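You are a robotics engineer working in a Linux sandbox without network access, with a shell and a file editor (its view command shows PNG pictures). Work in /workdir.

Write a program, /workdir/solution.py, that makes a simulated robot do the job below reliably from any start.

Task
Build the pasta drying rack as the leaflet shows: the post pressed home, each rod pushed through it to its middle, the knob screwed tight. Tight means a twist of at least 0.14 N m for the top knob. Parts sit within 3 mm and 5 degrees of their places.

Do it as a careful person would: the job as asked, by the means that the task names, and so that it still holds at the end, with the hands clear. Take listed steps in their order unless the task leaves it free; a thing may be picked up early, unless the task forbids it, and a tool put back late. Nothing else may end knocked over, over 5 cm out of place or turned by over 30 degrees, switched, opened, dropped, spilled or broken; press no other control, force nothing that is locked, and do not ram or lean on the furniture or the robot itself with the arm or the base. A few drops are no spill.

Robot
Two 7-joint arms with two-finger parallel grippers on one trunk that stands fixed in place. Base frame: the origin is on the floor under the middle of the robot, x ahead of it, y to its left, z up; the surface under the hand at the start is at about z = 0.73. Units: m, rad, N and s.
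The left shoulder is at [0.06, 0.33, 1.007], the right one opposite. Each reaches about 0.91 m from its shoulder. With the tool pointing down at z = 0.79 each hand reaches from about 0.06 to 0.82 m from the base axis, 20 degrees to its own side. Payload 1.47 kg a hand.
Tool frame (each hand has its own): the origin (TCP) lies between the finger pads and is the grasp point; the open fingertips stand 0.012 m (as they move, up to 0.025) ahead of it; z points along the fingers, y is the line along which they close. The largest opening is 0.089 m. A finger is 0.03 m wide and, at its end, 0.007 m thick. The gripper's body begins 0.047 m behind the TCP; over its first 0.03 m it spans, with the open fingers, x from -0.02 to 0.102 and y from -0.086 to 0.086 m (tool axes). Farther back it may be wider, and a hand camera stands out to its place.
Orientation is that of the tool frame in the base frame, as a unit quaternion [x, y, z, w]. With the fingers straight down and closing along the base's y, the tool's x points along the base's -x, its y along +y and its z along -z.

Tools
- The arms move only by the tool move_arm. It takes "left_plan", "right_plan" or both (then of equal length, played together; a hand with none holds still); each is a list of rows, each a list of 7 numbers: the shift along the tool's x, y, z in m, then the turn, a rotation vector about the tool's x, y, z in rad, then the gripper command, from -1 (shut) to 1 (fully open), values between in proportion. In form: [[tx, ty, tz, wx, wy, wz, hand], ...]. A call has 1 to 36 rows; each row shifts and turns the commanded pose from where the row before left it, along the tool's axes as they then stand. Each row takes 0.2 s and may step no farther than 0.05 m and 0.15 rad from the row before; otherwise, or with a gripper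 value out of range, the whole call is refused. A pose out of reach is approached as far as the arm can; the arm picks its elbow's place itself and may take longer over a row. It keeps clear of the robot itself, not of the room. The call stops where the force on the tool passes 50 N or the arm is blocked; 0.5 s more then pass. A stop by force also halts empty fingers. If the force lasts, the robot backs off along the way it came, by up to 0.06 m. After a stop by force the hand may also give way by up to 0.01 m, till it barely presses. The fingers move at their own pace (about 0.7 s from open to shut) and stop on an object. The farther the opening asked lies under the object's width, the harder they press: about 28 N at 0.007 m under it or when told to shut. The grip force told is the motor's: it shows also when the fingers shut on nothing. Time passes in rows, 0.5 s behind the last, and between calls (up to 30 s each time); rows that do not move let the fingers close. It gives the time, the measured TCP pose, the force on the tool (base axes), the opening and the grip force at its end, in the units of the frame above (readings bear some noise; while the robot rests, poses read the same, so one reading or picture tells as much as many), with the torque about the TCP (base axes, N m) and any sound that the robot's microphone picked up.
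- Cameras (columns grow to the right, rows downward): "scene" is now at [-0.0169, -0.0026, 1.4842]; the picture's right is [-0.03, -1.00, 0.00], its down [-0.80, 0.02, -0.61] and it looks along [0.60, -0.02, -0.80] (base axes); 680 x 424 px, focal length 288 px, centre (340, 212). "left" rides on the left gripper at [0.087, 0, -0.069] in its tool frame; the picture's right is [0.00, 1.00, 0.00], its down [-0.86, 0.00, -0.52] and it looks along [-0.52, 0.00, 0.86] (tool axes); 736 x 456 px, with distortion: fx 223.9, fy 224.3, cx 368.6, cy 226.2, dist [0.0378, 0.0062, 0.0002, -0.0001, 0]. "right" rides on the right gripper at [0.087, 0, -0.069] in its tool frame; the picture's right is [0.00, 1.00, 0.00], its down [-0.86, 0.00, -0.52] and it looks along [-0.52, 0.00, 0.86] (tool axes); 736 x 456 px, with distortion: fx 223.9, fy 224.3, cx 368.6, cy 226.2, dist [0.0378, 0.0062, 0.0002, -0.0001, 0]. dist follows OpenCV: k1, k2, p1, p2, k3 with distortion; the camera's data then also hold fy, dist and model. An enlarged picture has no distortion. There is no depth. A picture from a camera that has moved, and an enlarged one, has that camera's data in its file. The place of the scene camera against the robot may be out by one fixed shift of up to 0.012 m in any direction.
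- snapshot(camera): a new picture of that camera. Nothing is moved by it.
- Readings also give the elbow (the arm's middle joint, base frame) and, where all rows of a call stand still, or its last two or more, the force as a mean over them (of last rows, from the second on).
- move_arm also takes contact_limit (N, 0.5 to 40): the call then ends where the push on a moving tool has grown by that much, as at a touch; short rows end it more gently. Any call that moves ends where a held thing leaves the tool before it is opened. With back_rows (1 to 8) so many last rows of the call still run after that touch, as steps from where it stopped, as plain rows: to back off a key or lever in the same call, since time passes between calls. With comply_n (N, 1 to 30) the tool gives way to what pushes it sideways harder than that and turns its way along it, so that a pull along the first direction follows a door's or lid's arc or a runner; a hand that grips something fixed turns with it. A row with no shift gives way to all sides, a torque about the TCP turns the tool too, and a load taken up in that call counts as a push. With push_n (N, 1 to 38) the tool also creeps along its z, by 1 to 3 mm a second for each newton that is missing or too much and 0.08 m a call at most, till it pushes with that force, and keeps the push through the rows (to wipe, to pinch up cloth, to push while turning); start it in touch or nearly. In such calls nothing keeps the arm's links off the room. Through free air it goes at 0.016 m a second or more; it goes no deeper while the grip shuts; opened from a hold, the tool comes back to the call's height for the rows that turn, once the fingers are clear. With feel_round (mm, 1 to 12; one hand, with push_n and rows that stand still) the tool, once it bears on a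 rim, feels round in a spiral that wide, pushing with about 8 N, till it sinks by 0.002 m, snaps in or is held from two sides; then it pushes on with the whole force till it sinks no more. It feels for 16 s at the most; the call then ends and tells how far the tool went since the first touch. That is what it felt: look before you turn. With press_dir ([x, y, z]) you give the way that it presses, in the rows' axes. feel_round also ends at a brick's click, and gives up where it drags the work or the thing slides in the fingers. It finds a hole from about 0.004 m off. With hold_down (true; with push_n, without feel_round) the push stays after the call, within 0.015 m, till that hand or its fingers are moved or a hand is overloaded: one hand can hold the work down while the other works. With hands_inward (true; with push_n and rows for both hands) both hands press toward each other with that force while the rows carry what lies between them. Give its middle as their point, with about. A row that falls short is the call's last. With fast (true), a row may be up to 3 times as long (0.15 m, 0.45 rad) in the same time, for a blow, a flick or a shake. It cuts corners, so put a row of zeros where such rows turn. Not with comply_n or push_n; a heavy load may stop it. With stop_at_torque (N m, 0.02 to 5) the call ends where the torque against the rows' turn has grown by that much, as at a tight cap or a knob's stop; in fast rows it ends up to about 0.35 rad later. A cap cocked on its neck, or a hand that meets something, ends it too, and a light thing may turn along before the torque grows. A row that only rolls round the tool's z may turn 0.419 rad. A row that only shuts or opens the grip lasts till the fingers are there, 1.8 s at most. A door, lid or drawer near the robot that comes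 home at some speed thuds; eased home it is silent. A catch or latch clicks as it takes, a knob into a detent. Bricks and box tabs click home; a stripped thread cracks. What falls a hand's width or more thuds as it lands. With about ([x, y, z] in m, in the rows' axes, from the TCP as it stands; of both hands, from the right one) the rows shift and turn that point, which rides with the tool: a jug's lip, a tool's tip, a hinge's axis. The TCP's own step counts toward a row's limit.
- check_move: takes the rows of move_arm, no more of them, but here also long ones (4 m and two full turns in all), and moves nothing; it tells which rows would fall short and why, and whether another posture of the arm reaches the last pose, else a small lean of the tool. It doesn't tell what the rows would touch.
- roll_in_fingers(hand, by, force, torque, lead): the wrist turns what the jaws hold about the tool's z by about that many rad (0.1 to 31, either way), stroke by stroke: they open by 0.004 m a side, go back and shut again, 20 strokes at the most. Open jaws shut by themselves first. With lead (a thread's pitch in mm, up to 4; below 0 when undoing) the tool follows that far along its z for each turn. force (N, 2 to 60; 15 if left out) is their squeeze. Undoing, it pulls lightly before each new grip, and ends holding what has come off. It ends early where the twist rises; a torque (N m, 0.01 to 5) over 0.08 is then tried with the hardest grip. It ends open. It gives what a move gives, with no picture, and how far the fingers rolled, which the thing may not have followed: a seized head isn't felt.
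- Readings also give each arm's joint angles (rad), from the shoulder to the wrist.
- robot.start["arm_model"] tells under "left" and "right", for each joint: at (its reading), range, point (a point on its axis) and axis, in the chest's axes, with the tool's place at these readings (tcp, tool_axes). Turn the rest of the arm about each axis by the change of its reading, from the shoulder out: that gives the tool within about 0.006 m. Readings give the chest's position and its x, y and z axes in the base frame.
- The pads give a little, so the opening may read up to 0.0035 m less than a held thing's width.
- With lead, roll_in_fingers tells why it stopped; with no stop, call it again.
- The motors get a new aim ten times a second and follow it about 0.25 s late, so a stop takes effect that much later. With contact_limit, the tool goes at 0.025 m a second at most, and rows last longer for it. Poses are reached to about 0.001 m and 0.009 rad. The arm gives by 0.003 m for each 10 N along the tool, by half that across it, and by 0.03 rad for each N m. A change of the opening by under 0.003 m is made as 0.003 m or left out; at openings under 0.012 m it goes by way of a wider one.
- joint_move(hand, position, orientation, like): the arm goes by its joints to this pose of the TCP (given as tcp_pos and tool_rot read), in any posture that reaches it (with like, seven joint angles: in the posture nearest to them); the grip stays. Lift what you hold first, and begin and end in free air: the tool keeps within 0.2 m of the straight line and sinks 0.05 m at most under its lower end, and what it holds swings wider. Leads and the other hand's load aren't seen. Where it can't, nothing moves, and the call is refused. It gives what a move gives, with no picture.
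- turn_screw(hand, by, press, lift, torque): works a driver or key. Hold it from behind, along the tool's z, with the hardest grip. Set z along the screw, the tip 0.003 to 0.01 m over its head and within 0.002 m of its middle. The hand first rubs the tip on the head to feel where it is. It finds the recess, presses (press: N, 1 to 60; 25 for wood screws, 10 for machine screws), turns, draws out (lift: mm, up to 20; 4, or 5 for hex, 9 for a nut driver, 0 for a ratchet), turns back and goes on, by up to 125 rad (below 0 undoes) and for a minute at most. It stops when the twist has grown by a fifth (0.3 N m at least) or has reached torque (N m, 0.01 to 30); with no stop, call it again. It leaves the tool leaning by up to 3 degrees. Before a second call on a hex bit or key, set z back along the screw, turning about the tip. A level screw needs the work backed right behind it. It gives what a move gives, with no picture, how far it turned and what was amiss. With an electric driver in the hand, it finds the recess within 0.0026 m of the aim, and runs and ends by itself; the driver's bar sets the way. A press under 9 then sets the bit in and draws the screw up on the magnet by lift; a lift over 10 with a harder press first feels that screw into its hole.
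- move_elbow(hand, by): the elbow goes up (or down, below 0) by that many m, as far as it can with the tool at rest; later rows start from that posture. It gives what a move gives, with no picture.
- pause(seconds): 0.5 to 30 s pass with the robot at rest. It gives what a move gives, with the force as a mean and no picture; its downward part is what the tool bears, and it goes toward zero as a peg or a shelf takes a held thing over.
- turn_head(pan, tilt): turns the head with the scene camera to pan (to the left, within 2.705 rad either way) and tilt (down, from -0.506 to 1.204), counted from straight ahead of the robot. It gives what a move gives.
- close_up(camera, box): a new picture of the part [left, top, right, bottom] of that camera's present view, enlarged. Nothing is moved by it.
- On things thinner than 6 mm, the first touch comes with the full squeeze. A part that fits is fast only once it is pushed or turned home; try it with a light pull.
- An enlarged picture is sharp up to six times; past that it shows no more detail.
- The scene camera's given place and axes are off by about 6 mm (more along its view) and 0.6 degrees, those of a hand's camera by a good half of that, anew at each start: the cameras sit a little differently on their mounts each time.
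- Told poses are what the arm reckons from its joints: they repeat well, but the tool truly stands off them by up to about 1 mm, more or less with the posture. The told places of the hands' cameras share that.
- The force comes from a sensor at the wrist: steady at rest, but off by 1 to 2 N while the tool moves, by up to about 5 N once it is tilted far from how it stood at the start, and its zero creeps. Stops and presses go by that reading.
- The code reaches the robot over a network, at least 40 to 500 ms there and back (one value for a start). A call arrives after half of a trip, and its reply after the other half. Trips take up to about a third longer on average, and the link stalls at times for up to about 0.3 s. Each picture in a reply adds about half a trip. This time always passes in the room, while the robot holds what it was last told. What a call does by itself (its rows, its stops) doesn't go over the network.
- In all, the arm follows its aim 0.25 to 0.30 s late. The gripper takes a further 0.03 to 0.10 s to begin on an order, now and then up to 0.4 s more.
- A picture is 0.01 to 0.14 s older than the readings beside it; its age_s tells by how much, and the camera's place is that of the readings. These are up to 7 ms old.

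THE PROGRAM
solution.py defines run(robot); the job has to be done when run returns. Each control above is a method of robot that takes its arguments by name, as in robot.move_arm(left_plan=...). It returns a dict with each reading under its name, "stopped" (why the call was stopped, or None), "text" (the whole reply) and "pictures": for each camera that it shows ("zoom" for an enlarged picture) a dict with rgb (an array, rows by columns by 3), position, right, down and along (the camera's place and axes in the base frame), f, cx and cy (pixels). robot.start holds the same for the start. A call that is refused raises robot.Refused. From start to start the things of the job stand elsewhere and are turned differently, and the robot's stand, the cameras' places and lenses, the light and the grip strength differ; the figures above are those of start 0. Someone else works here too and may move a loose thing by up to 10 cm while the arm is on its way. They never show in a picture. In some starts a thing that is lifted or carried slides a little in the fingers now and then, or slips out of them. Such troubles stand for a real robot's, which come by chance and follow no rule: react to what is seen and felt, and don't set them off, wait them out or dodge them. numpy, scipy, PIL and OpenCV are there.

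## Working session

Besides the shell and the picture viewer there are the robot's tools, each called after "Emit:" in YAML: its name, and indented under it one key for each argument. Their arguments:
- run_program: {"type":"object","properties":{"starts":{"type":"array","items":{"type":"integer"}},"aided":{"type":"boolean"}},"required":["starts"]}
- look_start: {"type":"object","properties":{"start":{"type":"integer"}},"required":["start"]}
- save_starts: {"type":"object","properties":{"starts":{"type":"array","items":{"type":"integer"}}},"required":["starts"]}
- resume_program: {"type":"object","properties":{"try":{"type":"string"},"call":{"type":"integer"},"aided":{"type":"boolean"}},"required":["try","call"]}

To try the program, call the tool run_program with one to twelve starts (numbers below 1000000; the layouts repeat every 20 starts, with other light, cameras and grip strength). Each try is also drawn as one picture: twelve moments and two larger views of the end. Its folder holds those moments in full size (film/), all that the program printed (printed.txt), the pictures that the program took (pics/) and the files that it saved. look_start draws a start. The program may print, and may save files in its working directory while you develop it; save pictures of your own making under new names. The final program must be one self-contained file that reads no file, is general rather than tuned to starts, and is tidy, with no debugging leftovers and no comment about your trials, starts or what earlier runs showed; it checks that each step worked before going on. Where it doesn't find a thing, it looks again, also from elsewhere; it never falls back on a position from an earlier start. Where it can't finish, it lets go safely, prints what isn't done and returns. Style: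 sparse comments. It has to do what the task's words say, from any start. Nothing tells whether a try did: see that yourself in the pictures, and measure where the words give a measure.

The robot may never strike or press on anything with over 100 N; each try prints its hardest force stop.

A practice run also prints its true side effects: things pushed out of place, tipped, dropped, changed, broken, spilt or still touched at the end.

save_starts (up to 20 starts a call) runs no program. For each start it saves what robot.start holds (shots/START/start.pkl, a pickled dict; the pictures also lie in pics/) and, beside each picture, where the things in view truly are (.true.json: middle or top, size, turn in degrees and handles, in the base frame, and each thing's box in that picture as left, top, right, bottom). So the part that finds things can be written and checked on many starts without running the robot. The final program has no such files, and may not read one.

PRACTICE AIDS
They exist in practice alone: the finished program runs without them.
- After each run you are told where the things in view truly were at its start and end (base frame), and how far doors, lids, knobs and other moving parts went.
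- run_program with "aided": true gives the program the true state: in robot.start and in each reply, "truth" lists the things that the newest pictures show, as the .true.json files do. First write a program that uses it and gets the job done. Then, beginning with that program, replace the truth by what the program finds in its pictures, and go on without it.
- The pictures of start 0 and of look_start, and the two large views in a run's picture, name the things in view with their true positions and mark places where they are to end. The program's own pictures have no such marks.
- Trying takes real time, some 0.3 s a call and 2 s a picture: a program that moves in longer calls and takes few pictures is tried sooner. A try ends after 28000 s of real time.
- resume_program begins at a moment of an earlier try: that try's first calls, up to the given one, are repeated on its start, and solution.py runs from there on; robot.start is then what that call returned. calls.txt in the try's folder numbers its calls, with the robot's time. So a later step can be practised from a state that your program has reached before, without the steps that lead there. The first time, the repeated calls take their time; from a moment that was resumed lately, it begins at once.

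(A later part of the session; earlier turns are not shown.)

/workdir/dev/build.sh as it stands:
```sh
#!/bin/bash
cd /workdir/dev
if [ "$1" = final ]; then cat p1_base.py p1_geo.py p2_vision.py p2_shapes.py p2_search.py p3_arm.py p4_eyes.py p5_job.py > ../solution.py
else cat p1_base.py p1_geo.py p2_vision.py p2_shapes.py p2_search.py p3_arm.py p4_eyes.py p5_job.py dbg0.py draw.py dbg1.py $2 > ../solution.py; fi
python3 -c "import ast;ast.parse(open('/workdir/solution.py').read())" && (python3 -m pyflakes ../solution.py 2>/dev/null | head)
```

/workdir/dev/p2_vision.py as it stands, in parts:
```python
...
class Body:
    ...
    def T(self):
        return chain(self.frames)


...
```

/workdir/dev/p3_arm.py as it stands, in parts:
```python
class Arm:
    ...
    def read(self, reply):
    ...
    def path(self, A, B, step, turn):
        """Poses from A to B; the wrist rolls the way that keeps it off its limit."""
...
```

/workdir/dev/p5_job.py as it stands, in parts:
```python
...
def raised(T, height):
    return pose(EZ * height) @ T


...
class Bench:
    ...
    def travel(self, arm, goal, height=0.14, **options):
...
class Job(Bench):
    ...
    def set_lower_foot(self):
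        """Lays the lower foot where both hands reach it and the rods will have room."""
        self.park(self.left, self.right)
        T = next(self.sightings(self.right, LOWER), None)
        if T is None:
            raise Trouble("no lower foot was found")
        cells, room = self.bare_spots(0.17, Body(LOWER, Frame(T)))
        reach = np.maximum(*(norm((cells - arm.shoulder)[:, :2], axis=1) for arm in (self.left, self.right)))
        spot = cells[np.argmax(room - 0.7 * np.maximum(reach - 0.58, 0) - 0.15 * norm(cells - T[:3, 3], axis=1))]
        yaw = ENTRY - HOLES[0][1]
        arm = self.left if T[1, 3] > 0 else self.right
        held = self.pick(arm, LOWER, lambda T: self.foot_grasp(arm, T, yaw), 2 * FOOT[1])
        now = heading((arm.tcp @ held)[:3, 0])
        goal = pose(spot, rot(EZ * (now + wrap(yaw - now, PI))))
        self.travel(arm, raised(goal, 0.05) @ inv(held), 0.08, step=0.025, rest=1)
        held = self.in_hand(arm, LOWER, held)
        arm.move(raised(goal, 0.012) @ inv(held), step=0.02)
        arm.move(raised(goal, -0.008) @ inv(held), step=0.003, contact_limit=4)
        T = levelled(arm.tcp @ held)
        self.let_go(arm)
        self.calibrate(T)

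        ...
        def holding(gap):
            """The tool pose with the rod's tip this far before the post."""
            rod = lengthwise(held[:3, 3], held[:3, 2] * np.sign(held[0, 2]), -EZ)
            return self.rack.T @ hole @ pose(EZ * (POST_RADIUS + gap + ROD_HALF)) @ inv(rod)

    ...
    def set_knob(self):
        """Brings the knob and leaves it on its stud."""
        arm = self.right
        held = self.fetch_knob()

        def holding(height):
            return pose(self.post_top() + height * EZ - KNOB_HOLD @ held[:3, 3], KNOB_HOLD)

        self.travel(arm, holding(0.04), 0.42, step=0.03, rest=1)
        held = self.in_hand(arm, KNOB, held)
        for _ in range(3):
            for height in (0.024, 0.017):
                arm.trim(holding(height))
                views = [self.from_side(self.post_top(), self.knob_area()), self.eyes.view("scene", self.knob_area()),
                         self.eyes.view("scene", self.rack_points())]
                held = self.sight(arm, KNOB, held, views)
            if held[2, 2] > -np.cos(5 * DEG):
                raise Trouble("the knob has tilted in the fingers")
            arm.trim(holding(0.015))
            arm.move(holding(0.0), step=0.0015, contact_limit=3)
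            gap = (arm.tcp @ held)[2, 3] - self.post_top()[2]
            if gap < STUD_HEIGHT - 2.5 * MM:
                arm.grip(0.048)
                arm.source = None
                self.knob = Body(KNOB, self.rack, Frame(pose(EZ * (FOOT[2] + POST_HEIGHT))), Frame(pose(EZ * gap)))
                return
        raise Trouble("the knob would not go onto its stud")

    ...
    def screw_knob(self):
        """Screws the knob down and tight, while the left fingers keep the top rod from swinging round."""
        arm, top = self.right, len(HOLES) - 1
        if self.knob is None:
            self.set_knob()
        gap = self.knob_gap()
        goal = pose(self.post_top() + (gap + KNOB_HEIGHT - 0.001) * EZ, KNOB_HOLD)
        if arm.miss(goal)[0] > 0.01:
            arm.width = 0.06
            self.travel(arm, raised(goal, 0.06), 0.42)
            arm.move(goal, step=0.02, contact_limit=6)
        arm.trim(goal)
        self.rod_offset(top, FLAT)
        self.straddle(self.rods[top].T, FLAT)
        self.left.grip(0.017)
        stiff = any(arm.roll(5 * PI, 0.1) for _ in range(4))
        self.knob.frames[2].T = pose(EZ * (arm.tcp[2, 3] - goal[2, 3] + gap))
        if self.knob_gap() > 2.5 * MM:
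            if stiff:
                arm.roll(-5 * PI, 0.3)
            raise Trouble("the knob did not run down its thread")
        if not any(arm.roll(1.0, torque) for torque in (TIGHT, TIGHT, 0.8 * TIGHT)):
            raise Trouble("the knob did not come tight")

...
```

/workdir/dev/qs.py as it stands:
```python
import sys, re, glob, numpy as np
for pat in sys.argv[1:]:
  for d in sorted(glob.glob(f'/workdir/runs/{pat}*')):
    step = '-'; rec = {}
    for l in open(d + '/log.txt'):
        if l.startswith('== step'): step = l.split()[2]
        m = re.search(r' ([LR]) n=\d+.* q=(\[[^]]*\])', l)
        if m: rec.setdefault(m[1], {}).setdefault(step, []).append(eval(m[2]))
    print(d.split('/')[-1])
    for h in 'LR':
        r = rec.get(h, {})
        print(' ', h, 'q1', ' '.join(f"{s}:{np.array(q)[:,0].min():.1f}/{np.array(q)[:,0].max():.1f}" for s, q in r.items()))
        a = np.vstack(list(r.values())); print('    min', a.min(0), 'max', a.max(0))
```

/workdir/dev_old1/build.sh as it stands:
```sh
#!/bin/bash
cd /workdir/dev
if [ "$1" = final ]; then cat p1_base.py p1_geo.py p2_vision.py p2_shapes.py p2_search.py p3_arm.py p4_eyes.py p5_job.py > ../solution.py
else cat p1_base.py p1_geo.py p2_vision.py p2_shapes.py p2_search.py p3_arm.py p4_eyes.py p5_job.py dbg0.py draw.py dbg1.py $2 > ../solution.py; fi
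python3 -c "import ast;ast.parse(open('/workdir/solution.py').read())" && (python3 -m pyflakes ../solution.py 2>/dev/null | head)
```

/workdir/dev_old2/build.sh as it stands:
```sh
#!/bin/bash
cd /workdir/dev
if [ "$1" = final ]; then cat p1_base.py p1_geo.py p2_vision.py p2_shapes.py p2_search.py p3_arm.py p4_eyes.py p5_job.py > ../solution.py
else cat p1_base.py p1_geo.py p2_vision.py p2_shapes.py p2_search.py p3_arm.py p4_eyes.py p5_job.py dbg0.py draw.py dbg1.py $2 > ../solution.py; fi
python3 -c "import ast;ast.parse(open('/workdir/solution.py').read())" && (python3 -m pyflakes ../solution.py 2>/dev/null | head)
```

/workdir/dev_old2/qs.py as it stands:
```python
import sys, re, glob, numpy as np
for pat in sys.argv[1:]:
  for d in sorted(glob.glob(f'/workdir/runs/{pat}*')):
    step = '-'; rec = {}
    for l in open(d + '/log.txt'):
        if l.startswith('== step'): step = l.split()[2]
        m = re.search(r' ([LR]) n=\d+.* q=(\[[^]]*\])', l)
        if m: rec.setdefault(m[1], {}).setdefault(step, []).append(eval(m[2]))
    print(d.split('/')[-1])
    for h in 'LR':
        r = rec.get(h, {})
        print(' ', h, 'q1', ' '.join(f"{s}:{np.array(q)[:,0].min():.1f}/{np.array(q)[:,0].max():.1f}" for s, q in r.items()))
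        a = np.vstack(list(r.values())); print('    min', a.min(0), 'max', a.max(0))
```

```bash
cd /workdir && python3 - <<'EOF'
def sub(path, old, new, n=1):
    s = open(path).read()
    assert s.count(old) == n, (path, old, s.count(old))
    open(path, 'w').write(s.replace(old, new))
J = 'dev/p5_job.py'
sub(J, 'self.travel(arm, holding(0.04), 0.42, step=0.03, rest=1)', 'self.travel(arm, holding(0.026), 0.4, step=0.03, rest=1)')
sub(J, 'for height in (0.024, 0.017):', 'for height in (0.022, 0.017):')
sub(J, 'self.travel(arm, raised(goal, 0.06), 0.42)', 'self.travel(arm, raised(goal, 0.025), 0.4)')
sub(J, '''        spot = cells[np.argmax(room - 0.7 * np.maximum(reach - 0.58, 0) - 0.15 * norm(cells - T[:3, 3], axis=1))]
''', '''        strain = 0.7 * np.maximum(reach - 0.58, 0) + 3 * np.maximum(norm((cells - self.right.shoulder)[:, :2], axis=1) - 0.6, 0)
        spot = cells[np.argmax(room - strain - 0.15 * norm(cells - T[:3, 3], axis=1))]
''')
EOF
dev/build.sh dev
```

```text
(no output)
```

Emit:
run_program:
  starts: [0,1,2,3,4,5,8,9,11,14,15,19]
  aided: true

```text
start 0: the program ran to its end; ended at 1301 s after 638 calls; force stops 0; side effects: none; picture: runs/021_start0/film.png
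truly, at the start (base frame, m): lower rack foot middle [0.62, -0.104, 0.745], turned -96.0 degrees; notched cross foot middle [0.637, -0.467, 0.751], turned 111.0 degrees; drying rod middle [0.59, 0.364, 0.754], turned 0.0 degrees; drying rod middle [0.59, 0.334, 0.754], turned 0.0 degrees; drying rod middle [0.59, 0.304, 0.754], turned 0.0 degrees; drying rod middle [0.59, 0.274, 0.754], turned 0.0 degrees; drying rod middle [0.59, 0.244, 0.754], turned 0.0 degrees; drying rod middle [0.59, 0.214, 0.754], turned 0.0 degrees; drying rod middle [0.59, 0.186, 0.754], turned 0.0 degrees; drying rod middle [0.59, 0.154, 0.754], turned 0.0 degrees; drying rod middle [0.59, 0.124, 0.754], turned 0.0 degrees; drilled post middle [0.608, -0.307, 0.762], turned -90.0 degrees; top knob middle [0.426, -0.388, 0.75], turned 50.0 degrees; rod board middle [0.59, 0.245, 0.741], turned -90.0 degrees; post board middle [0.605, -0.345, 0.744], turned -90.0 degrees
truly, at the end (base frame, m): lower rack foot middle [0.54, -0.071, 0.745], turned 15.0 degrees; notched cross foot middle [0.54, -0.071, 0.745], turned 15.0 degrees; drying rod middle [0.538, 0.147, 0.753], turned 80.0 degrees; drying rod middle [0.535, -0.088, 1.018], turned 75.0 degrees; drying rod middle [0.54, -0.071, 0.999], turned 56.0 degrees; drying rod middle [0.54, -0.071, 0.979], turned 35.0 degrees; drying rod middle [0.54, -0.071, 0.96], turned 14.0 degrees; drying rod middle [0.539, -0.071, 0.94], turned -5.0 degrees; drying rod middle [0.54, -0.071, 0.921], turned -25.0 degrees; drying rod middle [0.539, -0.07, 0.901], turned -45.0 degrees; drying rod middle [0.54, -0.071, 0.882], turned -66.0 degrees; drilled post middle [0.54, -0.071, 0.903], turned -165.0 degrees; top knob middle [0.426, -0.388, 0.75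], turned 50.0 degrees; post board middle [0.605, -0.345, 0.744], turned -90.0 degrees; rod board middle [0.59, 0.245, 0.741], turned -90.0 degrees
fit the cross foot: the right hand fell short by 0.364 m (stopped in row 5 (right hand): the held thing left the tool; the commanded pose is now the measured one)
rod 9: the left hand fell short by 0.096 m (stopped in row 22 (left hand): the held thing left the tool; the commanded pose is now the measured one)
rod 9: the left hand fell short by 0.176 m (out of reach)
rod 9: the left hand fell short by 0.010 m (out of reach)
rod 9: the left hand fell short by 0.177 m (out of reach)
rod 9: the left hand fell short by 0.177 m (out of reach)
not done: rod 9, check the rods, check the post, screw the knob tight, look the rack over

start 1: the program ran to its end; ended at 1294 s after 702 calls; force stops 0; side effects: none; picture: runs/021_start1/film.png
truly, at the start (base frame, m): lower rack foot middle [0.477, 0.029, 0.745], turned -97.0 degrees; notched cross foot middle [0.507, -0.374, 0.751], turned -54.0 degrees; drying rod middle [0.44, 0.464, 0.754], turned 0.0 degrees; drying rod middle [0.44, 0.434, 0.754], turned 0.0 degrees; drying rod middle [0.44, 0.404, 0.754], turned 0.0 degrees; drying rod middle [0.44, 0.374, 0.754], turned 0.0 degrees; drying rod middle [0.44, 0.344, 0.754], turned 0.0 degrees; drying rod middle [0.44, 0.314, 0.754], turned 0.0 degrees; drying rod middle [0.44, 0.286, 0.754], turned 0.0 degrees; drying rod middle [0.44, 0.254, 0.754], turned 0.0 degrees; drying rod middle [0.44, 0.224, 0.754], turned 0.0 degrees; drilled post middle [0.458, -0.207, 0.762], turned -90.0 degrees; top knob middle [0.289, -0.147, 0.753], turned -88.0 degrees; rod board middle [0.44, 0.345, 0.741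], turned -90.0 degrees; post board middle [0.455, -0.245, 0.744], turned -90.0 degrees
truly, at the end (base frame, m): lower rack foot middle [0.469, 0.032, 0.745], turned 21.0 degrees; notched cross foot middle [0.469, 0.032, 0.745], turned -158.0 degrees; drying rod middle [0.469, 0.032, 1.038], turned 101.0 degrees; drying rod middle [0.468, 0.031, 1.018], turned 80.0 degrees; drying rod middle [0.468, 0.032, 0.999], turned 59.0 degrees; drying rod middle [0.469, 0.032, 0.979], turned 39.0 degrees; drying rod middle [0.469, 0.032, 0.96], turned 19.0 degrees; drying rod middle [0.469, 0.032, 0.94], turned -1.0 degrees; drying rod middle [0.468, 0.032, 0.921], turned -21.0 degrees; drying rod middle [0.468, 0.032, 0.901], turned -41.0 degrees; drying rod middle [0.469, 0.032, 0.882], turned -61.0 degrees; drilled post middle [0.469, 0.032, 0.903], turned -159.0 degrees; top knob middle [0.29, -0.137, 0.751], turned -94.0 degrees; rod board middle [0.44, 0.344, 0.741], turned -90.0 degrees; post board middle [0.455, -0.245, 0.744], turned -90.0 degrees
rod 8: the rack is not where it was
screw the knob tight: the right hand fell short by 0.143 m (out of reach)
screw the knob tight: the right hand fell short by 0.145 m (out of reach)
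screw the knob tight: the right hand fell short by 0.145 m (out of reach)
screw the knob tight: the right hand fell short by 0.145 m (out of reach)
screw the knob tight: the right hand fell short by 0.145 m (out of reach)
not done: screw the knob tight, look the rack over

start 2: the program ran to its end; ended at 2100 s after 1191 calls; force stops 0; side effects: none; picture: runs/021_start2/film.png
truly, at the start (base frame, m): lower rack foot middle [0.663, -0.123, 0.745], turned -86.0 degrees; notched cross foot middle [0.614, -0.532, 0.751], turned -7.0 degrees; drying rod middle [0.64, 0.314, 0.754], turned 0.0 degrees; drying rod middle [0.64, 0.284, 0.754], turned 0.0 degrees; drying rod middle [0.64, 0.254, 0.754], turned 0.0 degrees; drying rod middle [0.64, 0.224, 0.754], turned 0.0 degrees; drying rod middle [0.64, 0.194, 0.754], turned 0.0 degrees; drying rod middle [0.64, 0.164, 0.754], turned 0.0 degrees; drying rod middle [0.64, 0.136, 0.754], turned 0.0 degrees; drying rod middle [0.64, 0.104, 0.754], turned 0.0 degrees; drying rod middle [0.64, 0.074, 0.754], turned 0.0 degrees; drilled post middle [0.658, -0.357, 0.762], turned -90.0 degrees; top knob middle [0.489, -0.472, 0.753], turned 137.0 degrees; post board middle [0.655, -0.395, 0.744], turned -90.0 degrees; rod board middle [0.64, 0.195, 0.741], turned -90.0 degrees
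truly, at the end (base frame, m): lower rack foot middle [0.599, -0.117, 0.745], turned -160.0 degrees; notched cross foot middle [0.599, -0.117, 0.745], turned 21.0 degrees; drying rod middle [0.599, -0.117, 1.018], turned 80.0 degrees; drying rod middle [0.599, -0.117, 0.921], turned -20.0 degrees; drying rod middle [0.599, -0.117, 0.94], turned 0.0 degrees; drying rod middle [0.598, -0.117, 0.96], turned 20.0 degrees; drying rod middle [0.599, -0.117, 0.979], turned 40.0 degrees; drying rod middle [0.598, -0.118, 0.999], turned 60.0 degrees; drying rod middle [0.598, -0.116, 0.901], turned -40.0 degrees; drying rod middle [0.599, -0.117, 0.882], turned -60.0 degrees; drying rod middle [0.599, -0.116, 1.038], turned 102.0 degrees; drilled post middle [0.599, -0.117, 0.903], turned -160.0 degrees; top knob middle [0.599, -0.117, 1.076], turned 118.0 degrees; post board middle [0.654, -0.395, 0.744], turned -90.0 degrees
rod 1: the left hand fell short by 0.046 m (stopped in row 7 (left hand): the held thing left the tool; the commanded pose is now the measured one)
rod 1: the left hand fell short by 0.413 m (out of reach)
rod 2: the rod would not go to its middle
rod 2: the rod would not go to its middle
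rod 3: the rod has slipped
rod 7: the rod would not go to its middle
the rack is built

start 3: the program ran to its end; ended at 1646 s after 1138 calls; force stops 0; side effects: none; picture: runs/021_start3/film.png
truly, at the start (base frame, m): lower rack foot middle [0.51, -0.071, 0.745], turned -92.0 degrees; notched cross foot middle [0.487, -0.474, 0.751], turned -166.0 degrees; drying rod middle [0.49, 0.364, 0.754], turned 0.0 degrees; drying rod middle [0.49, 0.334, 0.754], turned 0.0 degrees; drying rod middle [0.49, 0.304, 0.754], turned 0.0 degrees; drying rod middle [0.49, 0.274, 0.754], turned 0.0 degrees; drying rod middle [0.49, 0.244, 0.754], turned 0.0 degrees; drying rod middle [0.49, 0.214, 0.754], turned 0.0 degrees; drying rod middle [0.49, 0.186, 0.754], turned 0.0 degrees; drying rod middle [0.49, 0.154, 0.754], turned 0.0 degrees; drying rod middle [0.49, 0.124, 0.754], turned 0.0 degrees; drilled post middle [0.508, -0.307, 0.762], turned -90.0 degrees; top knob middle [0.402, -0.424, 0.753], turned -79.0 degrees; rod board middle [0.49, 0.245, 0.741], turned -90.0 degrees; post board middle [0.505, -0.345, 0.744], turned -90.0 degrees; pasta rack leaflet middle [0.82, -0.065, 0.863], turned -90.0 degrees
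truly, at the end (base frame, m): lower rack foot middle [0.486, -0.062, 0.745], turned -165.0 degrees; notched cross foot middle [0.486, -0.062, 0.745], turned -164.0 degrees; drying rod middle [0.451, 0.36, 0.754], turned 0.0 degrees; drying rod middle [0.486, -0.062, 1.018], turned 76.0 degrees; drying rod middle [0.486, -0.062, 0.999], turned 56.0 degrees; drying rod middle [0.485, -0.063, 0.979], turned 36.0 degrees; drying rod middle [0.486, -0.062, 0.96], turned 17.0 degrees; drying rod middle [0.485, -0.062, 0.94], turned -3.0 degrees; drying rod middle [0.486, -0.062, 0.921], turned -23.0 degrees; drying rod middle [0.486, -0.062, 0.901], turned -44.0 degrees; drying rod middle [0.486, -0.063, 0.882], turned -64.0 degrees; drilled post middle [0.486, -0.062, 0.903], turned -165.0 degrees; top knob middle [0.402, -0.424, 0.753], turned -79.0 degrees; post board middle [0.505, -0.345, 0.744], turned -90.0 degrees; rod board middle [0.49, 0.242, 0.741], turned -90.0 degrees
rod 5: the rod has slipped
rod 9: the left hand fell short by 0.286 m (stopped in row 6 (left hand): the held thing left the tool; the commanded pose is now the measured one)
rod 9: no rod could be picked up
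rod 9: no rod could be picked up
rod 9: no rod could be picked up
rod 9: no rod could be picked up
not done: rod 9, check the rods, check the post, screw the knob tight, look the rack over

start 4: the program ran to its end; ended at 1333 s after 711 calls; force stops 4, the hardest at 56 N; side effects: none; picture: runs/021_start4/film.png
truly, at the start (base frame, m): lower rack foot middle [0.623, -0.139, 0.745], turned -95.0 degrees; notched cross foot middle [0.702, -0.554, 0.752], turned 82.0 degrees; drying rod middle [0.59, 0.264, 0.754], turned 0.0 degrees; drying rod middle [0.59, 0.234, 0.754], turned 0.0 degrees; drying rod middle [0.59, 0.204, 0.754], turned 0.0 degrees; drying rod middle [0.59, 0.174, 0.754], turned 0.0 degrees; drying rod middle [0.59, 0.144, 0.754], turned 0.0 degrees; drying rod middle [0.59, 0.114, 0.754], turned 0.0 degrees; drying rod middle [0.59, 0.086, 0.754], turned 0.0 degrees; drying rod middle [0.59, 0.054, 0.754], turned 0.0 degrees; drying rod middle [0.59, 0.024, 0.754], turned 0.0 degrees; drilled post middle [0.608, -0.407, 0.762], turned -90.0 degrees; top knob middle [0.433, -0.576, 0.745], turned -77.0 degrees; rod board middle [0.59, 0.145, 0.741], turned -90.0 degrees; post board middle [0.605, -0.445, 0.744], turned -90.0 degrees
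truly, at the end (base frame, m): lower rack foot middle [0.544, -0.148, 0.745], turned -168.0 degrees; notched cross foot middle [0.544, -0.148, 0.745], turned 12.0 degrees; drying rod middle [0.543, -0.142, 1.038], turned 93.0 degrees; drying rod middle [0.544, -0.147, 1.018], turned 73.0 degrees; drying rod middle [0.544, -0.148, 0.999], turned 53.0 degrees; drying rod middle [0.544, -0.148, 0.979], turned 32.0 degrees; drying rod middle [0.543, -0.148, 0.96], turned 13.0 degrees; drying rod middle [0.543, -0.148, 0.94], turned -7.0 degrees; drying rod middle [0.542, -0.147, 0.921], turned -27.0 degrees; drying rod middle [0.543, -0.147, 0.901], turned -46.0 degrees; drying rod middle [0.543, -0.147, 0.882], turned -67.0 degrees; drilled post middle [0.544, -0.148, 0.903], turned -168.0 degrees; top knob middle [0.544, -0.148, 1.076], turned -78.0 degrees; post board middle [0.604, -0.446, 0.744], turned -90.0 degrees
look the rack over: the right hand fell short by 0.015 m (stopped in row 3 (right hand): the force on the tool passed its limit at 56 N (the readings are from after the stop); the commanded pose is now the measured one)
look the rack over: the right hand fell short by 0.014 m (stopped in row 3 (right hand): the force on the tool passed its limit at 54 N (the readings are from after the stop); the commanded pose is now the measured one)
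look the rack over: the right hand fell short by 0.013 m (stopped in row 3 (right hand): the force on the tool passed its limit at 52 N (the readings are from after the stop); the commanded pose is now the measured one)
look the rack over: the right hand fell short by 0.018 m (stopped in row 4 (right hand): the force on the tool passed its limit at 52 N (the readings are from after the stop); the commanded pose is now the measured one)
look the rack over: the post's top was missed
not done: look the rack over

start 5: the program ran to its end; ended at 2046 s after 1182 calls; force stops 0; side effects: none; picture: runs/021_start5/film.png
truly, at the start (base frame, m): lower rack foot middle [0.624, -0.129, 0.745], turned -85.0 degrees; notched cross foot middle [0.654, -0.535, 0.75], turned 76.0 degrees; drying rod middle [0.59, 0.314, 0.754], turned 0.0 degrees; drying rod middle [0.59, 0.284, 0.754], turned 0.0 degrees; drying rod middle [0.59, 0.254, 0.754], turned 0.0 degrees; drying rod middle [0.59, 0.224, 0.754], turned 0.0 degrees; drying rod middle [0.59, 0.194, 0.754], turned 0.0 degrees; drying rod middle [0.59, 0.164, 0.754], turned 0.0 degrees; drying rod middle [0.59, 0.136, 0.754], turned 0.0 degrees; drying rod middle [0.59, 0.104, 0.754], turned 0.0 degrees; drying rod middle [0.59, 0.074, 0.754], turned 0.0 degrees; drilled post middle [0.592, -0.363, 0.762], turned -89.0 degrees; top knob middle [0.529, -0.421, 0.753], turned -45.0 degrees; rod board middle [0.59, 0.195, 0.741], turned -90.0 degrees; post board middle [0.59, -0.401, 0.744], turned -89.0 degrees
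truly, at the end (base frame, m): lower rack foot middle [0.553, -0.057, 0.745], turned -151.0 degrees; notched cross foot middle [0.553, -0.057, 0.745], turned 29.0 degrees; drying rod middle [0.55, -0.048, 1.038], turned 110.0 degrees; drying rod middle [0.553, -0.06, 1.018], turned 89.0 degrees; drying rod middle [0.553, -0.058, 0.999], turned 70.0 degrees; drying rod middle [0.553, -0.058, 0.979], turned 50.0 degrees; drying rod middle [0.552, -0.058, 0.96], turned 30.0 degrees; drying rod middle [0.553, -0.057, 0.94], turned 10.0 degrees; drying rod middle [0.553, -0.057, 0.921], turned -10.0 degrees; drying rod middle [0.554, -0.058, 0.901], turned -32.0 degrees; drying rod middle [0.554, -0.057, 0.882], turned -51.0 degrees; drilled post middle [0.553, -0.057, 0.903], turned -150.0 degrees; top knob middle [0.528, -0.422, 0.753], turned -45.0 degrees; post board middle [0.59, -0.401, 0.744], turned -89.0 degrees
fit the cross foot: the right hand fell short by 0.326 m (stopped in row 7 (right hand): the held thing left the tool; the commanded pose is now the measured one)
screw the knob tight: the right hand fell short by 0.058 m (stopped in row 13 (right hand): the arm was blocked (hand on something outside); the commanded pose is now the measured one)
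screw the knob tight: no knob could be picked up
screw the knob tight: no knob could be picked up
screw the knob tight: no knob could be picked up
screw the knob tight: no knob could be picked up
not done: screw the knob tight, look the rack over

start 8: the program ran to its end; ended at 304 s after 170 calls; force stops 0; side effects: none; picture: runs/021_start8/film.png
truly, at the start (base frame, m): lower rack foot middle [0.637, -0.111, 0.745], turned -90.0 degrees; notched cross foot middle [0.489, -0.484, 0.751], turned 3.0 degrees; drying rod middle [0.59, 0.364, 0.754], turned 0.0 degrees; drying rod middle [0.59, 0.334, 0.754], turned 0.0 degrees; drying rod middle [0.59, 0.304, 0.754], turned 0.0 degrees; drying rod middle [0.59, 0.274, 0.754], turned 0.0 degrees; drying rod middle [0.59, 0.244, 0.754], turned 0.0 degrees; drying rod middle [0.59, 0.214, 0.754], turned 0.0 degrees; drying rod middle [0.59, 0.186, 0.754], turned 0.0 degrees; drying rod middle [0.59, 0.154, 0.754], turned 0.0 degrees; drying rod middle [0.59, 0.124, 0.754], turned 0.0 degrees; drilled post middle [0.597, -0.318, 0.762], turned -92.0 degrees; top knob middle [0.45, -0.255, 0.753], turned -104.0 degrees; rod board middle [0.59, 0.245, 0.741], turned -90.0 degrees; post board middle [0.592, -0.356, 0.744], turned -92.0 degrees
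truly, at the end (base frame, m): lower rack foot middle [0.542, -0.055, 0.745], turned -5.0 degrees; notched cross foot middle [0.542, -0.055, 0.745], turned 176.0 degrees; drying rod middle [0.59, 0.364, 0.754], turned 0.0 degrees; drying rod middle [0.59, 0.334, 0.754], turned 0.0 degrees; drying rod middle [0.59, 0.304, 0.754], turned 0.0 degrees; drying rod middle [0.59, 0.274, 0.754], turned 0.0 degrees; drying rod middle [0.59, 0.244, 0.754], turned 0.0 degrees; drying rod middle [0.59, 0.214, 0.754], turned 0.0 degrees; drying rod middle [0.59, 0.186, 0.754], turned 0.0 degrees; drying rod middle [0.59, 0.154, 0.754], turned 0.0 degrees; drying rod middle [0.59, 0.124, 0.754], turned 0.0 degrees; drilled post middle [0.597, -0.318, 0.762], turned -92.0 degrees; top knob middle [0.45, -0.255, 0.753], turned -104.0 degrees; post board middle [0.592, -0.356, 0.744], turned -92.0 degrees; rod board middle [0.59, 0.245, 0.741], turned -90.0 degrees
stand the post in the feet: the right hand fell short by 0.011 m (out of reach)
stand the post in the feet: the right hand fell short by 0.013 m (out of reach)
stand the post in the feet: the right hand fell short by 0.012 m (out of reach)
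stand the post in the feet: the right hand fell short by 0.013 m (out of reach)
stand the post in the feet: the right hand fell short by 0.011 m (out of reach)
not done: stand the post in the feet, press the post home, rod 1, rod 2, rod 3, rod 4, rod 5, rod 6, rod 7, rod 8, rod 9, check the rods, check the post, screw the knob tight, look the rack over

start 9: the program ran to its end; ended at 1244 s after 671 calls; force stops 0; side effects: none; picture: runs/021_start9/film.png
truly, at the start (base frame, m): lower rack foot middle [0.52, -0.095, 0.745], turned -100.0 degrees; notched cross foot middle [0.548, -0.52, 0.75], turned -79.0 degrees; drying rod middle [0.49, 0.314, 0.754], turned 0.0 degrees; drying rod middle [0.49, 0.284, 0.754], turned 0.0 degrees; drying rod middle [0.49, 0.254, 0.754], turned 0.0 degrees; drying rod middle [0.49, 0.224, 0.754], turned 0.0 degrees; drying rod middle [0.49, 0.194, 0.754], turned 0.0 degrees; drying rod middle [0.49, 0.164, 0.754], turned 0.0 degrees; drying rod middle [0.49, 0.136, 0.754], turned 0.0 degrees; drying rod middle [0.49, 0.104, 0.754], turned 0.0 degrees; drying rod middle [0.49, 0.074, 0.754], turned 0.0 degrees; drilled post middle [0.508, -0.357, 0.762], turned -90.0 degrees; top knob middle [0.342, -0.514, 0.745], turned -16.0 degrees; rod board middle [0.49, 0.195, 0.741], turned -90.0 degrees; post board middle [0.505, -0.395, 0.744], turned -90.0 degrees
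truly, at the end (base frame, m): lower rack foot middle [0.437, -0.113, 0.745], turned 1.0 degrees; notched cross foot middle [0.437, -0.113, 0.745], turned -178.0 degrees; drying rod middle [0.437, -0.112, 1.038], turned 82.0 degrees; drying rod middle [0.437, -0.113, 1.018], turned 60.0 degrees; drying rod middle [0.437, -0.113, 0.999], turned 42.0 degrees; drying rod middle [0.436, -0.113, 0.979], turned 22.0 degrees; drying rod middle [0.436, -0.113, 0.96], turned 2.0 degrees; drying rod middle [0.435, -0.112, 0.94], turned -18.0 degrees; drying rod middle [0.436, -0.112, 0.921], turned -38.0 degrees; drying rod middle [0.436, -0.112, 0.901], turned -58.0 degrees; drying rod middle [0.437, -0.113, 0.882], turned -78.0 degrees; drilled post middle [0.437, -0.113, 0.903], turned -179.0 degrees; top knob middle [0.437, -0.113, 1.076], turned -27.0 degrees; post board middle [0.503, -0.397, 0.744], turned -90.0 degrees; rod board middle [0.49, 0.195, 0.741], turned -90.0 degrees
rod 8: the rack is not where it was
look the rack over: the left hand fell short by 0.392 m (out of reach)
look the rack over: the rack can't be made out
look the rack over: the rack can't be made out
look the rack over: the rack can't be made out
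look the rack over: the rack can't be made out
not done: look the rack over

start 11: the program ran to its end; ended at 1328 s after 660 calls; force stops 0; side effects: none; picture: runs/021_start11/film.png
truly, at the start (base frame, m): lower rack foot middle [0.567, -0.08, 0.745], turned -87.0 degrees; notched cross foot middle [0.54, -0.473, 0.751], turned 159.0 degrees; drying rod middle [0.54, 0.364, 0.754], turned 0.0 degrees; drying rod middle [0.54, 0.334, 0.754], turned 0.0 degrees; drying rod middle [0.54, 0.304, 0.754], turned 0.0 degrees; drying rod middle [0.54, 0.274, 0.754], turned 0.0 degrees; drying rod middle [0.54, 0.244, 0.754], turned 0.0 degrees; drying rod middle [0.54, 0.214, 0.754], turned 0.0 degrees; drying rod middle [0.54, 0.186, 0.754], turned 0.0 degrees; drying rod middle [0.54, 0.154, 0.754], turned 0.0 degrees; drying rod middle [0.54, 0.124, 0.754], turned 0.0 degrees; drilled post middle [0.558, -0.307, 0.762], turned -90.0 degrees; top knob middle [0.375, -0.398, 0.75], turned -111.0 degrees; rod board middle [0.54, 0.245, 0.741], turned -90.0 degrees; post board middle [0.555, -0.345, 0.744], turned -90.0 degrees
truly, at the end (base frame, m): lower rack foot middle [0.493, -0.072, 0.745], turned 53.0 degrees; notched cross foot middle [0.493, -0.072, 0.745], turned -126.0 degrees; drying rod middle [0.493, -0.072, 1.038], turned -49.0 degrees; drying rod middle [0.493, -0.072, 1.018], turned -66.0 degrees; drying rod middle [0.493, -0.07, 0.999], turned -86.0 degrees; drying rod middle [0.493, -0.07, 0.979], turned -106.0 degrees; drying rod middle [0.493, -0.071, 0.96], turned -127.0 degrees; drying rod middle [0.493, -0.071, 0.94], turned -146.0 degrees; drying rod middle [0.492, -0.072, 0.921], turned -167.0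 degrees; drying rod middle [0.493, -0.072, 0.901], turned 173.0 degrees; drying rod middle [0.493, -0.072, 0.882], turned 153.0 degrees; drilled post middle [0.493, -0.072, 0.903], turned 53.0 degrees; top knob middle [0.493, -0.072, 1.076], turned 102.0 degrees; post board middle [0.555, -0.345, 0.744], turned -90.0 degrees; rod board middle [0.54, 0.244, 0.741], turned -90.0 degrees
look the rack over: the left hand fell short by 0.380 m (out of reach)
look the rack over: the left hand fell short by 0.351 m (out of reach)
the rack is built

start 14: the program ran to its end; ended at 1336 s after 604 calls; force stops 0; side effects: none; picture: runs/021_start14/film.png
truly, at the start (base frame, m): lower rack foot middle [0.566, -0.053, 0.745], turned -173.0 degrees; notched cross foot middle [0.647, -0.483, 0.75], turned 104.0 degrees; drying rod middle [0.54, 0.364, 0.754], turned 0.0 degrees; drying rod middle [0.54, 0.334, 0.754], turned 0.0 degrees; drying rod middle [0.54, 0.304, 0.754], turned 0.0 degrees; drying rod middle [0.54, 0.274, 0.754], turned 0.0 degrees; drying rod middle [0.54, 0.244, 0.754], turned 0.0 degrees; drying rod middle [0.54, 0.214, 0.754], turned 0.0 degrees; drying rod middle [0.54, 0.186, 0.754], turned 0.0 degrees; drying rod middle [0.54, 0.154, 0.754], turned 0.0 degrees; drying rod middle [0.54, 0.124, 0.754], turned 0.0 degrees; drilled post middle [0.558, -0.307, 0.762], turned -90.0 degrees; top knob middle [0.485, -0.48, 0.745], turned 71.0 degrees; rod board middle [0.54, 0.245, 0.741], turned -90.0 degrees; post board middle [0.555, -0.345, 0.744], turned -90.0 degrees
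truly, at the end (base frame, m): lower rack foot middle [0.51, -0.049, 0.745], turned 14.0 degrees; notched cross foot middle [0.51, -0.049, 0.745], turned 14.0 degrees; drying rod middle [0.51, -0.049, 1.038], turned 95.0 degrees; drying rod middle [0.51, -0.048, 1.018], turned 76.0 degrees; drying rod middle [0.51, -0.049, 0.999], turned 54.0 degrees; drying rod middle [0.51, -0.049, 0.979], turned 34.0 degrees; drying rod middle [0.51, -0.049, 0.96], turned 15.0 degrees; drying rod middle [0.51, -0.05, 0.94], turned -5.0 degrees; drying rod middle [0.509, -0.049, 0.921], turned -25.0 degrees; drying rod middle [0.509, -0.049, 0.901], turned -45.0 degrees; drying rod middle [0.509, -0.048, 0.882], turned -65.0 degrees; drilled post middle [0.51, -0.049, 0.903], turned -166.0 degrees; top knob middle [0.51, -0.049, 1.076], turned 60.0 degrees; post board middle [0.555, -0.345, 0.744], turned -90.0 degrees; rod board middle [0.54, 0.245, 0.741], turned -90.0 degrees
the rack is built

start 15: the program ran to its end; ended at 1179 s after 651 calls; force stops 3, the hardest at 54 N; side effects: none; picture: runs/021_start15/film.png
truly, at the start (base frame, m): lower rack foot middle [0.569, -0.064, 0.745], turned -91.0 degrees; notched cross foot middle [0.563, -0.482, 0.751], turned -133.0 degrees; drying rod middle [0.54, 0.364, 0.754], turned 0.0 degrees; drying rod middle [0.54, 0.334, 0.754], turned 0.0 degrees; drying rod middle [0.54, 0.304, 0.754], turned 0.0 degrees; drying rod middle [0.54, 0.274, 0.754], turned 0.0 degrees; drying rod middle [0.54, 0.244, 0.754], turned 0.0 degrees; drying rod middle [0.54, 0.214, 0.754], turned 0.0 degrees; drying rod middle [0.54, 0.186, 0.754], turned 0.0 degrees; drying rod middle [0.54, 0.154, 0.754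], turned 0.0 degrees; drying rod middle [0.54, 0.124, 0.754], turned 0.0 degrees; drilled post middle [0.558, -0.307, 0.762], turned -90.0 degrees; top knob middle [0.484, -0.251, 0.753], turned -62.0 degrees; rod board middle [0.54, 0.245, 0.741], turned -90.0 degrees
truly, at the end (base frame, m): lower rack foot middle [0.509, -0.06, 0.745], turned -163.0 degrees; notched cross foot middle [0.509, -0.06, 0.745], turned -162.0 degrees; drying rod middle [0.51, -0.061, 1.038], turned 98.0 degrees; drying rod middle [0.509, -0.059, 1.018], turned 76.0 degrees; drying rod middle [0.51, -0.059, 0.999], turned 56.0 degrees; drying rod middle [0.509, -0.06, 0.979], turned 36.0 degrees; drying rod middle [0.509, -0.06, 0.96], turned 16.0 degrees; drying rod middle [0.509, -0.06, 0.94], turned -3.0 degrees; drying rod middle [0.509, -0.06, 0.921], turned -23.0 degrees; drying rod middle [0.51, -0.06, 0.901], turned -43.0 degrees; drying rod middle [0.509, -0.059, 0.882], turned -63.0 degrees; drilled post middle [0.509, -0.06, 0.903], turned -163.0 degrees; top knob middle [0.484, -0.252, 0.753], turned -62.0 degrees; post board middle [0.555, -0.346, 0.744], turned -90.0 degrees; rod board middle [0.54, 0.244, 0.741], turned -90.0 degrees
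check the rods: the right hand fell short by 0.010 m (out of reach)
check the rods: the right hand fell short by 0.012 m (stopped in row 3 (right hand): the force on the tool passed its limit at 52 N (the readings are from after the stop); the commanded pose is now the measured one)
check the rods: the right hand fell short by 0.015 m (stopped in row 3 (right hand): the force on the tool passed its limit at 52 N (the readings are from after the stop); the commanded pose is now the measured one)
check the rods: the right hand fell short by 0.010 m (out of reach)
check the rods: the right hand fell short by 0.016 m (stopped in row 3 (right hand): the force on the tool passed its limit at 54 N (the readings are from after the stop); the commanded pose is now the measured one)
not done: check the rods, check the post, screw the knob tight, look the rack over

start 19: the program ran to its end; ended at 740 s after 393 calls; force stops 5, the hardest at 62 N; side effects: pasta rod is still touched; picture: runs/021_start19/film.png
truly, at the start (base frame, m): lower rack foot middle [0.616, -0.032, 0.745], turned 97.0 degrees; notched cross foot middle [0.643, -0.417, 0.751], turned -130.0 degrees; drying rod middle [0.59, 0.414, 0.754], turned 0.0 degrees; drying rod middle [0.59, 0.384, 0.754], turned 0.0 degrees; drying rod middle [0.59, 0.354, 0.754], turned 0.0 degrees; drying rod middle [0.59, 0.324, 0.754], turned 0.0 degrees; drying rod middle [0.59, 0.294, 0.754], turned 0.0 degrees; drying rod middle [0.59, 0.264, 0.754], turned 0.0 degrees; drying rod middle [0.59, 0.236, 0.754], turned 0.0 degrees; drying rod middle [0.59, 0.204, 0.754], turned 0.0 degrees; drying rod middle [0.59, 0.174, 0.754], turned 0.0 degrees; drilled post middle [0.608, -0.257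, 0.762], turned -90.0 degrees; top knob middle [0.426, -0.394, 0.75], turned -135.0 degrees; rod board middle [0.59, 0.295, 0.741], turned -90.0 degrees; post board middle [0.605, -0.295, 0.744], turned -90.0 degrees
truly, at the end (base frame, m): lower rack foot middle [0.539, -0.004, 0.745], turned 78.0 degrees; notched cross foot middle [0.539, -0.004, 0.745], turned -101.0 degrees; drying rod middle [0.59, 0.414, 0.754], turned 0.0 degrees; drying rod middle [0.59, 0.384, 0.754], turned 0.0 degrees; drying rod middle [0.59, 0.354, 0.754], turned 0.0 degrees; drying rod middle [0.579, 0.323, 0.888], turned 155.0 degrees; drying rod middle [0.539, -0.005, 0.96], turned 78.0 degrees; drying rod middle [0.539, -0.003, 0.94], turned 57.0 degrees; drying rod middle [0.539, -0.005, 0.921], turned 37.0 degrees; drying rod middle [0.539, -0.004, 0.901], turned 17.0 degrees; drying rod middle [0.539, -0.004, 0.882], turned -3.0 degrees; drilled post middle [0.539, -0.004, 0.903], turned -102.0 degrees; top knob middle [0.425, -0.394, 0.75], turned -135.0 degrees; rod board middle [0.59, 0.295, 0.741], turned -90.0 degrees; post board middle [0.605, -0.295, 0.744], turned -90.0 degrees
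rod 6: the left hand fell short by 0.006 m (out of reach)
rod 6: the left hand fell short by 0.182 m (stopped in row 21 (left hand): the force on the tool passed its limit at 50 N (the readings are from after the stop); the commanded pose is now the measured one)
rod 6: the left hand fell short by 0.182 m (stopped in row 5 (left hand): the force on the tool passed its limit at 50 N (the readings are from after the stop); the commanded pose is now the measured one)
rod 6: the left hand fell short by 0.182 m (stopped in row 6 (left hand): the force on the tool passed its limit at 61 N (the readings are from after the stop); the commanded pose is now the measured one)
rod 6: the left hand fell short by 0.182 m (stopped in row 6 (left hand): the force on the tool passed its limit at 62 N (the readings are from after the stop); the commanded pose is now the measured one)
not done: rod 6, rod 7, rod 8, rod 9, check the rods, check the post, screw the knob tight, look the rack over
```

```bash
cd /workdir
python3 dev/qs.py 021 | grep -v q1 | paste - - - | sed 's/  */ /g'; for s in 0 1 2 3 4 5 8 9 11 15 19; do echo "--- $s"; grep -m2 -E 'out of reach|blocked' runs/021_start$s/log.txt | sed 's/F=\[[^]]*\] T=\[[^]]*\]//; s/, /,/g' | cut -c1-420; done
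```

```text
021_start0	 min [-0.1 -1.3 -2.7 1. -1. 0.3 -2.2] max [2.8 0.9 0.2 2.5 0.8 1.9 2.4]	 min [-0.7 -1.9 -2.2 1.2 -1.1 0.3 -1.7] max [2.8 1.1 1.2 2.3 0.2 1.6 2.3]
021_start1	 min [ 0.1 -1.3 -2.1 1.6 -1.1 0.4 -2.3] max [2.2 0.5 0.1 2.9 0.6 1.7 2.3]	 min [-0.2 -2. -2.7 1.3 -1.6 -0.2 -3.1] max [ 2.8 1.1 -0.1 2.8 0.9 2.2 2.2]
021_start11	 min [-0.1 -0.8 -2.7 1.1 -0.6 0.3 -2.2] max [2.7 0.8 0.1 2.7 0.7 2. 2.3]	 min [-0.9 -1.2 -2.2 1.4 -1.3 0.4 -2.8] max [2.6 1.1 1.5 2.8 1.5 1.8 2.5]
021_start14	 min [-0.2 -0.8 -2.7 1.4 -0.6 0.3 -2.2] max [2.7 0.8 0. 2.7 0.8 1.6 2.3]	 min [-0.8 -1.9 -2.1 1.2 -1.1 0.2 -1.6] max [2.7 1.1 1.4 2.5 0.4 1.7 2.4]
021_start15	 min [ 0.2 -1.3 -2.3 1.4 -1.1 0.3 -2.2] max [2.6 0.8 0.1 2.7 0.7 1.9 2.4]	 min [-0.8 -0.8 -2.3 1.1 -0.8 0.4 -2.8] max [2.7 1.2 1.3 2.4 2.1 2.2 2.4]
021_start19	 min [ 0.3 -0.8 -2.5 1.4 -0.6 0.4 -2.2] max [ 2.7 0.9 -0.1 2.6 0.7 1.7 2.2]	 min [-0.5 -1.1 -2.3 1.1 -1.1 0.6 -2.8] max [2.9 1.1 1.2 2.4 2.1 1.9 2.3]
021_start2	 min [-0.4 -1. -1.1 -0.1 -0.7 0.1 -2.1] max [1.6 1.2 0.7 2.5 1.2 2.2 2.4]	 min [-0.7 -1.8 -2.2 0.7 -1. 0.4 -1.7] max [3.1 1.1 1.2 2.3 0.7 2.1 2.3]
021_start3	 min [ 0.3 -1.3 -2.5 1.4 -1. 0.3 -2.2] max [2.4 0.9 0. 2.8 0.7 1.7 2.2]	 min [-0.9 -1.8 -2. 1.4 -0.8 0.1 -1.6] max [2.7 1. 1.4 2.6 0.6 1.5 2.5]
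021_start4	 min [-1. -0.9 -2.7 1.2 -0.9 0.2 -2.1] max [3. 0.9 0.6 2.3 1.1 1.6 2.6]	 min [-1.9 -1.8 -2.3 1.1 -1.1 0.3 -1.7] max [2.9 1.1 2.2 2.5 0.2 1.8 2.5]
021_start5	 min [-0.1 -0.8 -2.7 1.3 -0.6 0.2 -2.1] max [2.9 1. 0.5 2.4 1.1 1.6 2.5]	 min [-0.8 -1.9 -2.2 0.5 -1.6 0.4 -1.7] max [3.1 1. 1.2 2.5 0.5 2.1 2.4]
021_start8	 min [-0.1 -0.8 -0.8 1.4 -0.5 0.4 -2.2] max [1.6 0.9 0.1 2.2 0.6 1.5 1.9]	 min [-2.4 -1.2 -2.1 0.3 -1. 0.5 -2.9] max [3. 1.1 2.3 2.4 0.6 2.1 2.3]
021_start9	 min [ 0. -1.2 -2.1 1.1 -1. 0.2 -2.1] max [2.5 0.8 0.1 2.7 0.7 2. 2.6]	 min [-0.9 -1.8 -2.2 1.6 -1.2 0.3 -1.7] max [2.5 0.7 1.5 2.7 0.3 1.7 2.3]
--- 0
#549 t=1120.5  L n=34  p=[0.52,0.0574,1.1285]  op=0.02/0.1 q=[1.3,0.6,-1.1,1.1,0.2,1.8,1.6] ey=0.17 ['left hand out of reach,approached as far as the arm can: row 28 (row 28: the arm would meet the other arm; short by 0.007 m and 0.122 rad)']
#550 t=1121.6  L n=6  p=[0.5197,0.0574,1.1286]  op=0.02/0.1 q=[1.3,0.6,-1.1,1.1,0.2,1.8,1.6] ey=0.17 ['left hand out of reach,approached as far as the arm can: row 1 (row 1: the arm would meet the other arm; short by 0.035 m and 0.017 rad)']
--- 1
#599 t=1079.6  R n=24  p=[0.3146,-0.4112,0.9304]  op=0.0328/27.7 q=[1.4,-2.0,-0.8,2.6,-1.1,2.2,-3.1] ey=-0.61 ['right hand out of reach,approached as far as the arm can: row 16 (row 16: joint 2,7 at its end (1 is at the shoulder); short by 0.021 m and 0.0 rad)']
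#600 t=1080.6  R n=6  p=[0.3159,-0.411,0.9283]  op=0.0328/27.6 q=[1.4,-2.0,-0.8,2.6,-1.1,2.2,-3.1] ey=-0.61 ['right hand out of reach,approached as far as the arm can: row 1 (row 1: joint 2,7 at its end (1 is at the shoulder); short by 0.023 m and 0.0 rad)']
--- 2
#133 t=241.6  L n=14  p=[0.6142,0.1,1.0309]  op=0.0201/0.1 q=[0.4,1.2,0.3,-0.1,-0.2,2.2,0.5] ey=0.21 ['left hand out of reach,approached as far as the arm can: row 3 (row 3: joint 4 at its end (1 is at the shoulder); short by 0.009 m and 0.0 rad)']
#134 t=242.5  L n=11  p=[0.6139,0.1019,1.0318]  op=0.0201/0.0 q=[0.4,1.2,0.3,-0.1,-0.2,2.2,0.5] ey=0.21 ['left hand out of reach,approached as far as the arm can: row 1 (row 1: joint 4 at its end (1 is at the shoulder); short by 0.036 m and 0.017 rad)']
--- 3
--- 4
--- 5
#678 t=1280.6  R n=13  p=[0.8159,-0.1568,0.898]  op=0.06/0.1 q=[2.8,-1.1,-2.0,1.2,-1.2,0.9,0.6] ey=-0.39 ['the right wrist leant on something,up to 68 N','hardest press of base,trunk or arm so far: 62 N','stops so far: 1','stopped in row 13 (right hand): the arm was blocked (hand on something outside); the commanded pose is now the measured one']
  TROUBLE in examine the right hand fell short by 0.058 m (stopped in row 13 (right hand): the arm was blocked (hand on something outside); the commanded pose is now the measured one)
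--- 8
#84 t=144.0  R n=24  p=[0.6723,-0.3293,0.9687]  op=0.0616/0.2 q=[3.0,-1.2,-1.9,0.3,-1.0,2.1,-2.8] ey=-0.33 ['right hand out of reach,approached as far as the arm can: row 23 (row 23: the arm is stretched; short by 0.013 m and 0.122 rad)']
#85 t=144.8  R n=2  p=[0.6724,-0.3302,0.9691]  op=0.0616/0.2 q=[3.0,-1.2,-1.9,0.3,-1.0,2.1,-2.8] ey=-0.33 ['right hand out of reach,approached as far as the arm can: row 1 (row 1: the arm is stretched; short by 0.012 m and 0.105 rad)']
--- 9
#631 t=1205.3  L n=28  p=[0.4233,0.0351,1.1303]  op=0.0284/0.0 q=[1.0,0.3,-0.3,1.2,-0.2,1.9,-0.1] ey=0.23 ['left hand out of reach,approached as far as the arm can: row 14 (row 14: the arm would meet the other arm; short by 0.017 m and 0.035 rad)']
#632 t=1206.1  L n=11  p=[0.4232,0.0355,1.1304]  op=0.0284/0.0 q=[1.0,0.3,-0.3,1.2,-0.2,1.9,-0.1] ey=0.23 ['left hand out of reach,approached as far as the arm can: row 1 (row 1: the arm would meet the other arm; short by 0.039 m and 0.07 rad)']
--- 11
#615 t=1255.1  L n=27  p=[0.4513,0.0702,1.1294]  op=0.0283/0.0 q=[1.1,0.2,-0.4,1.3,-0.2,1.9,-0.2] ey=0.24 ['left hand out of reach,approached as far as the arm can: row 13 (row 13: the arm would meet the other arm; short by 0.004 m and 0.0 rad)']
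#616 t=1256.0  L n=11  p=[0.4509,0.07,1.1289]  op=0.0283/0.1 q=[1.1,0.2,-0.4,1.3,-0.2,1.9,-0.2] ey=0.24 ['left hand out of reach,approached as far as the arm can: row 1 (row 1: the arm would meet the other arm; short by 0.038 m and 0.087 rad)']
--- 15
  TROUBLE in trim the right hand fell short by 0.010 m (out of reach)
  TROUBLE in trim the right hand fell short by 0.010 m (out of reach)
--- 19
```

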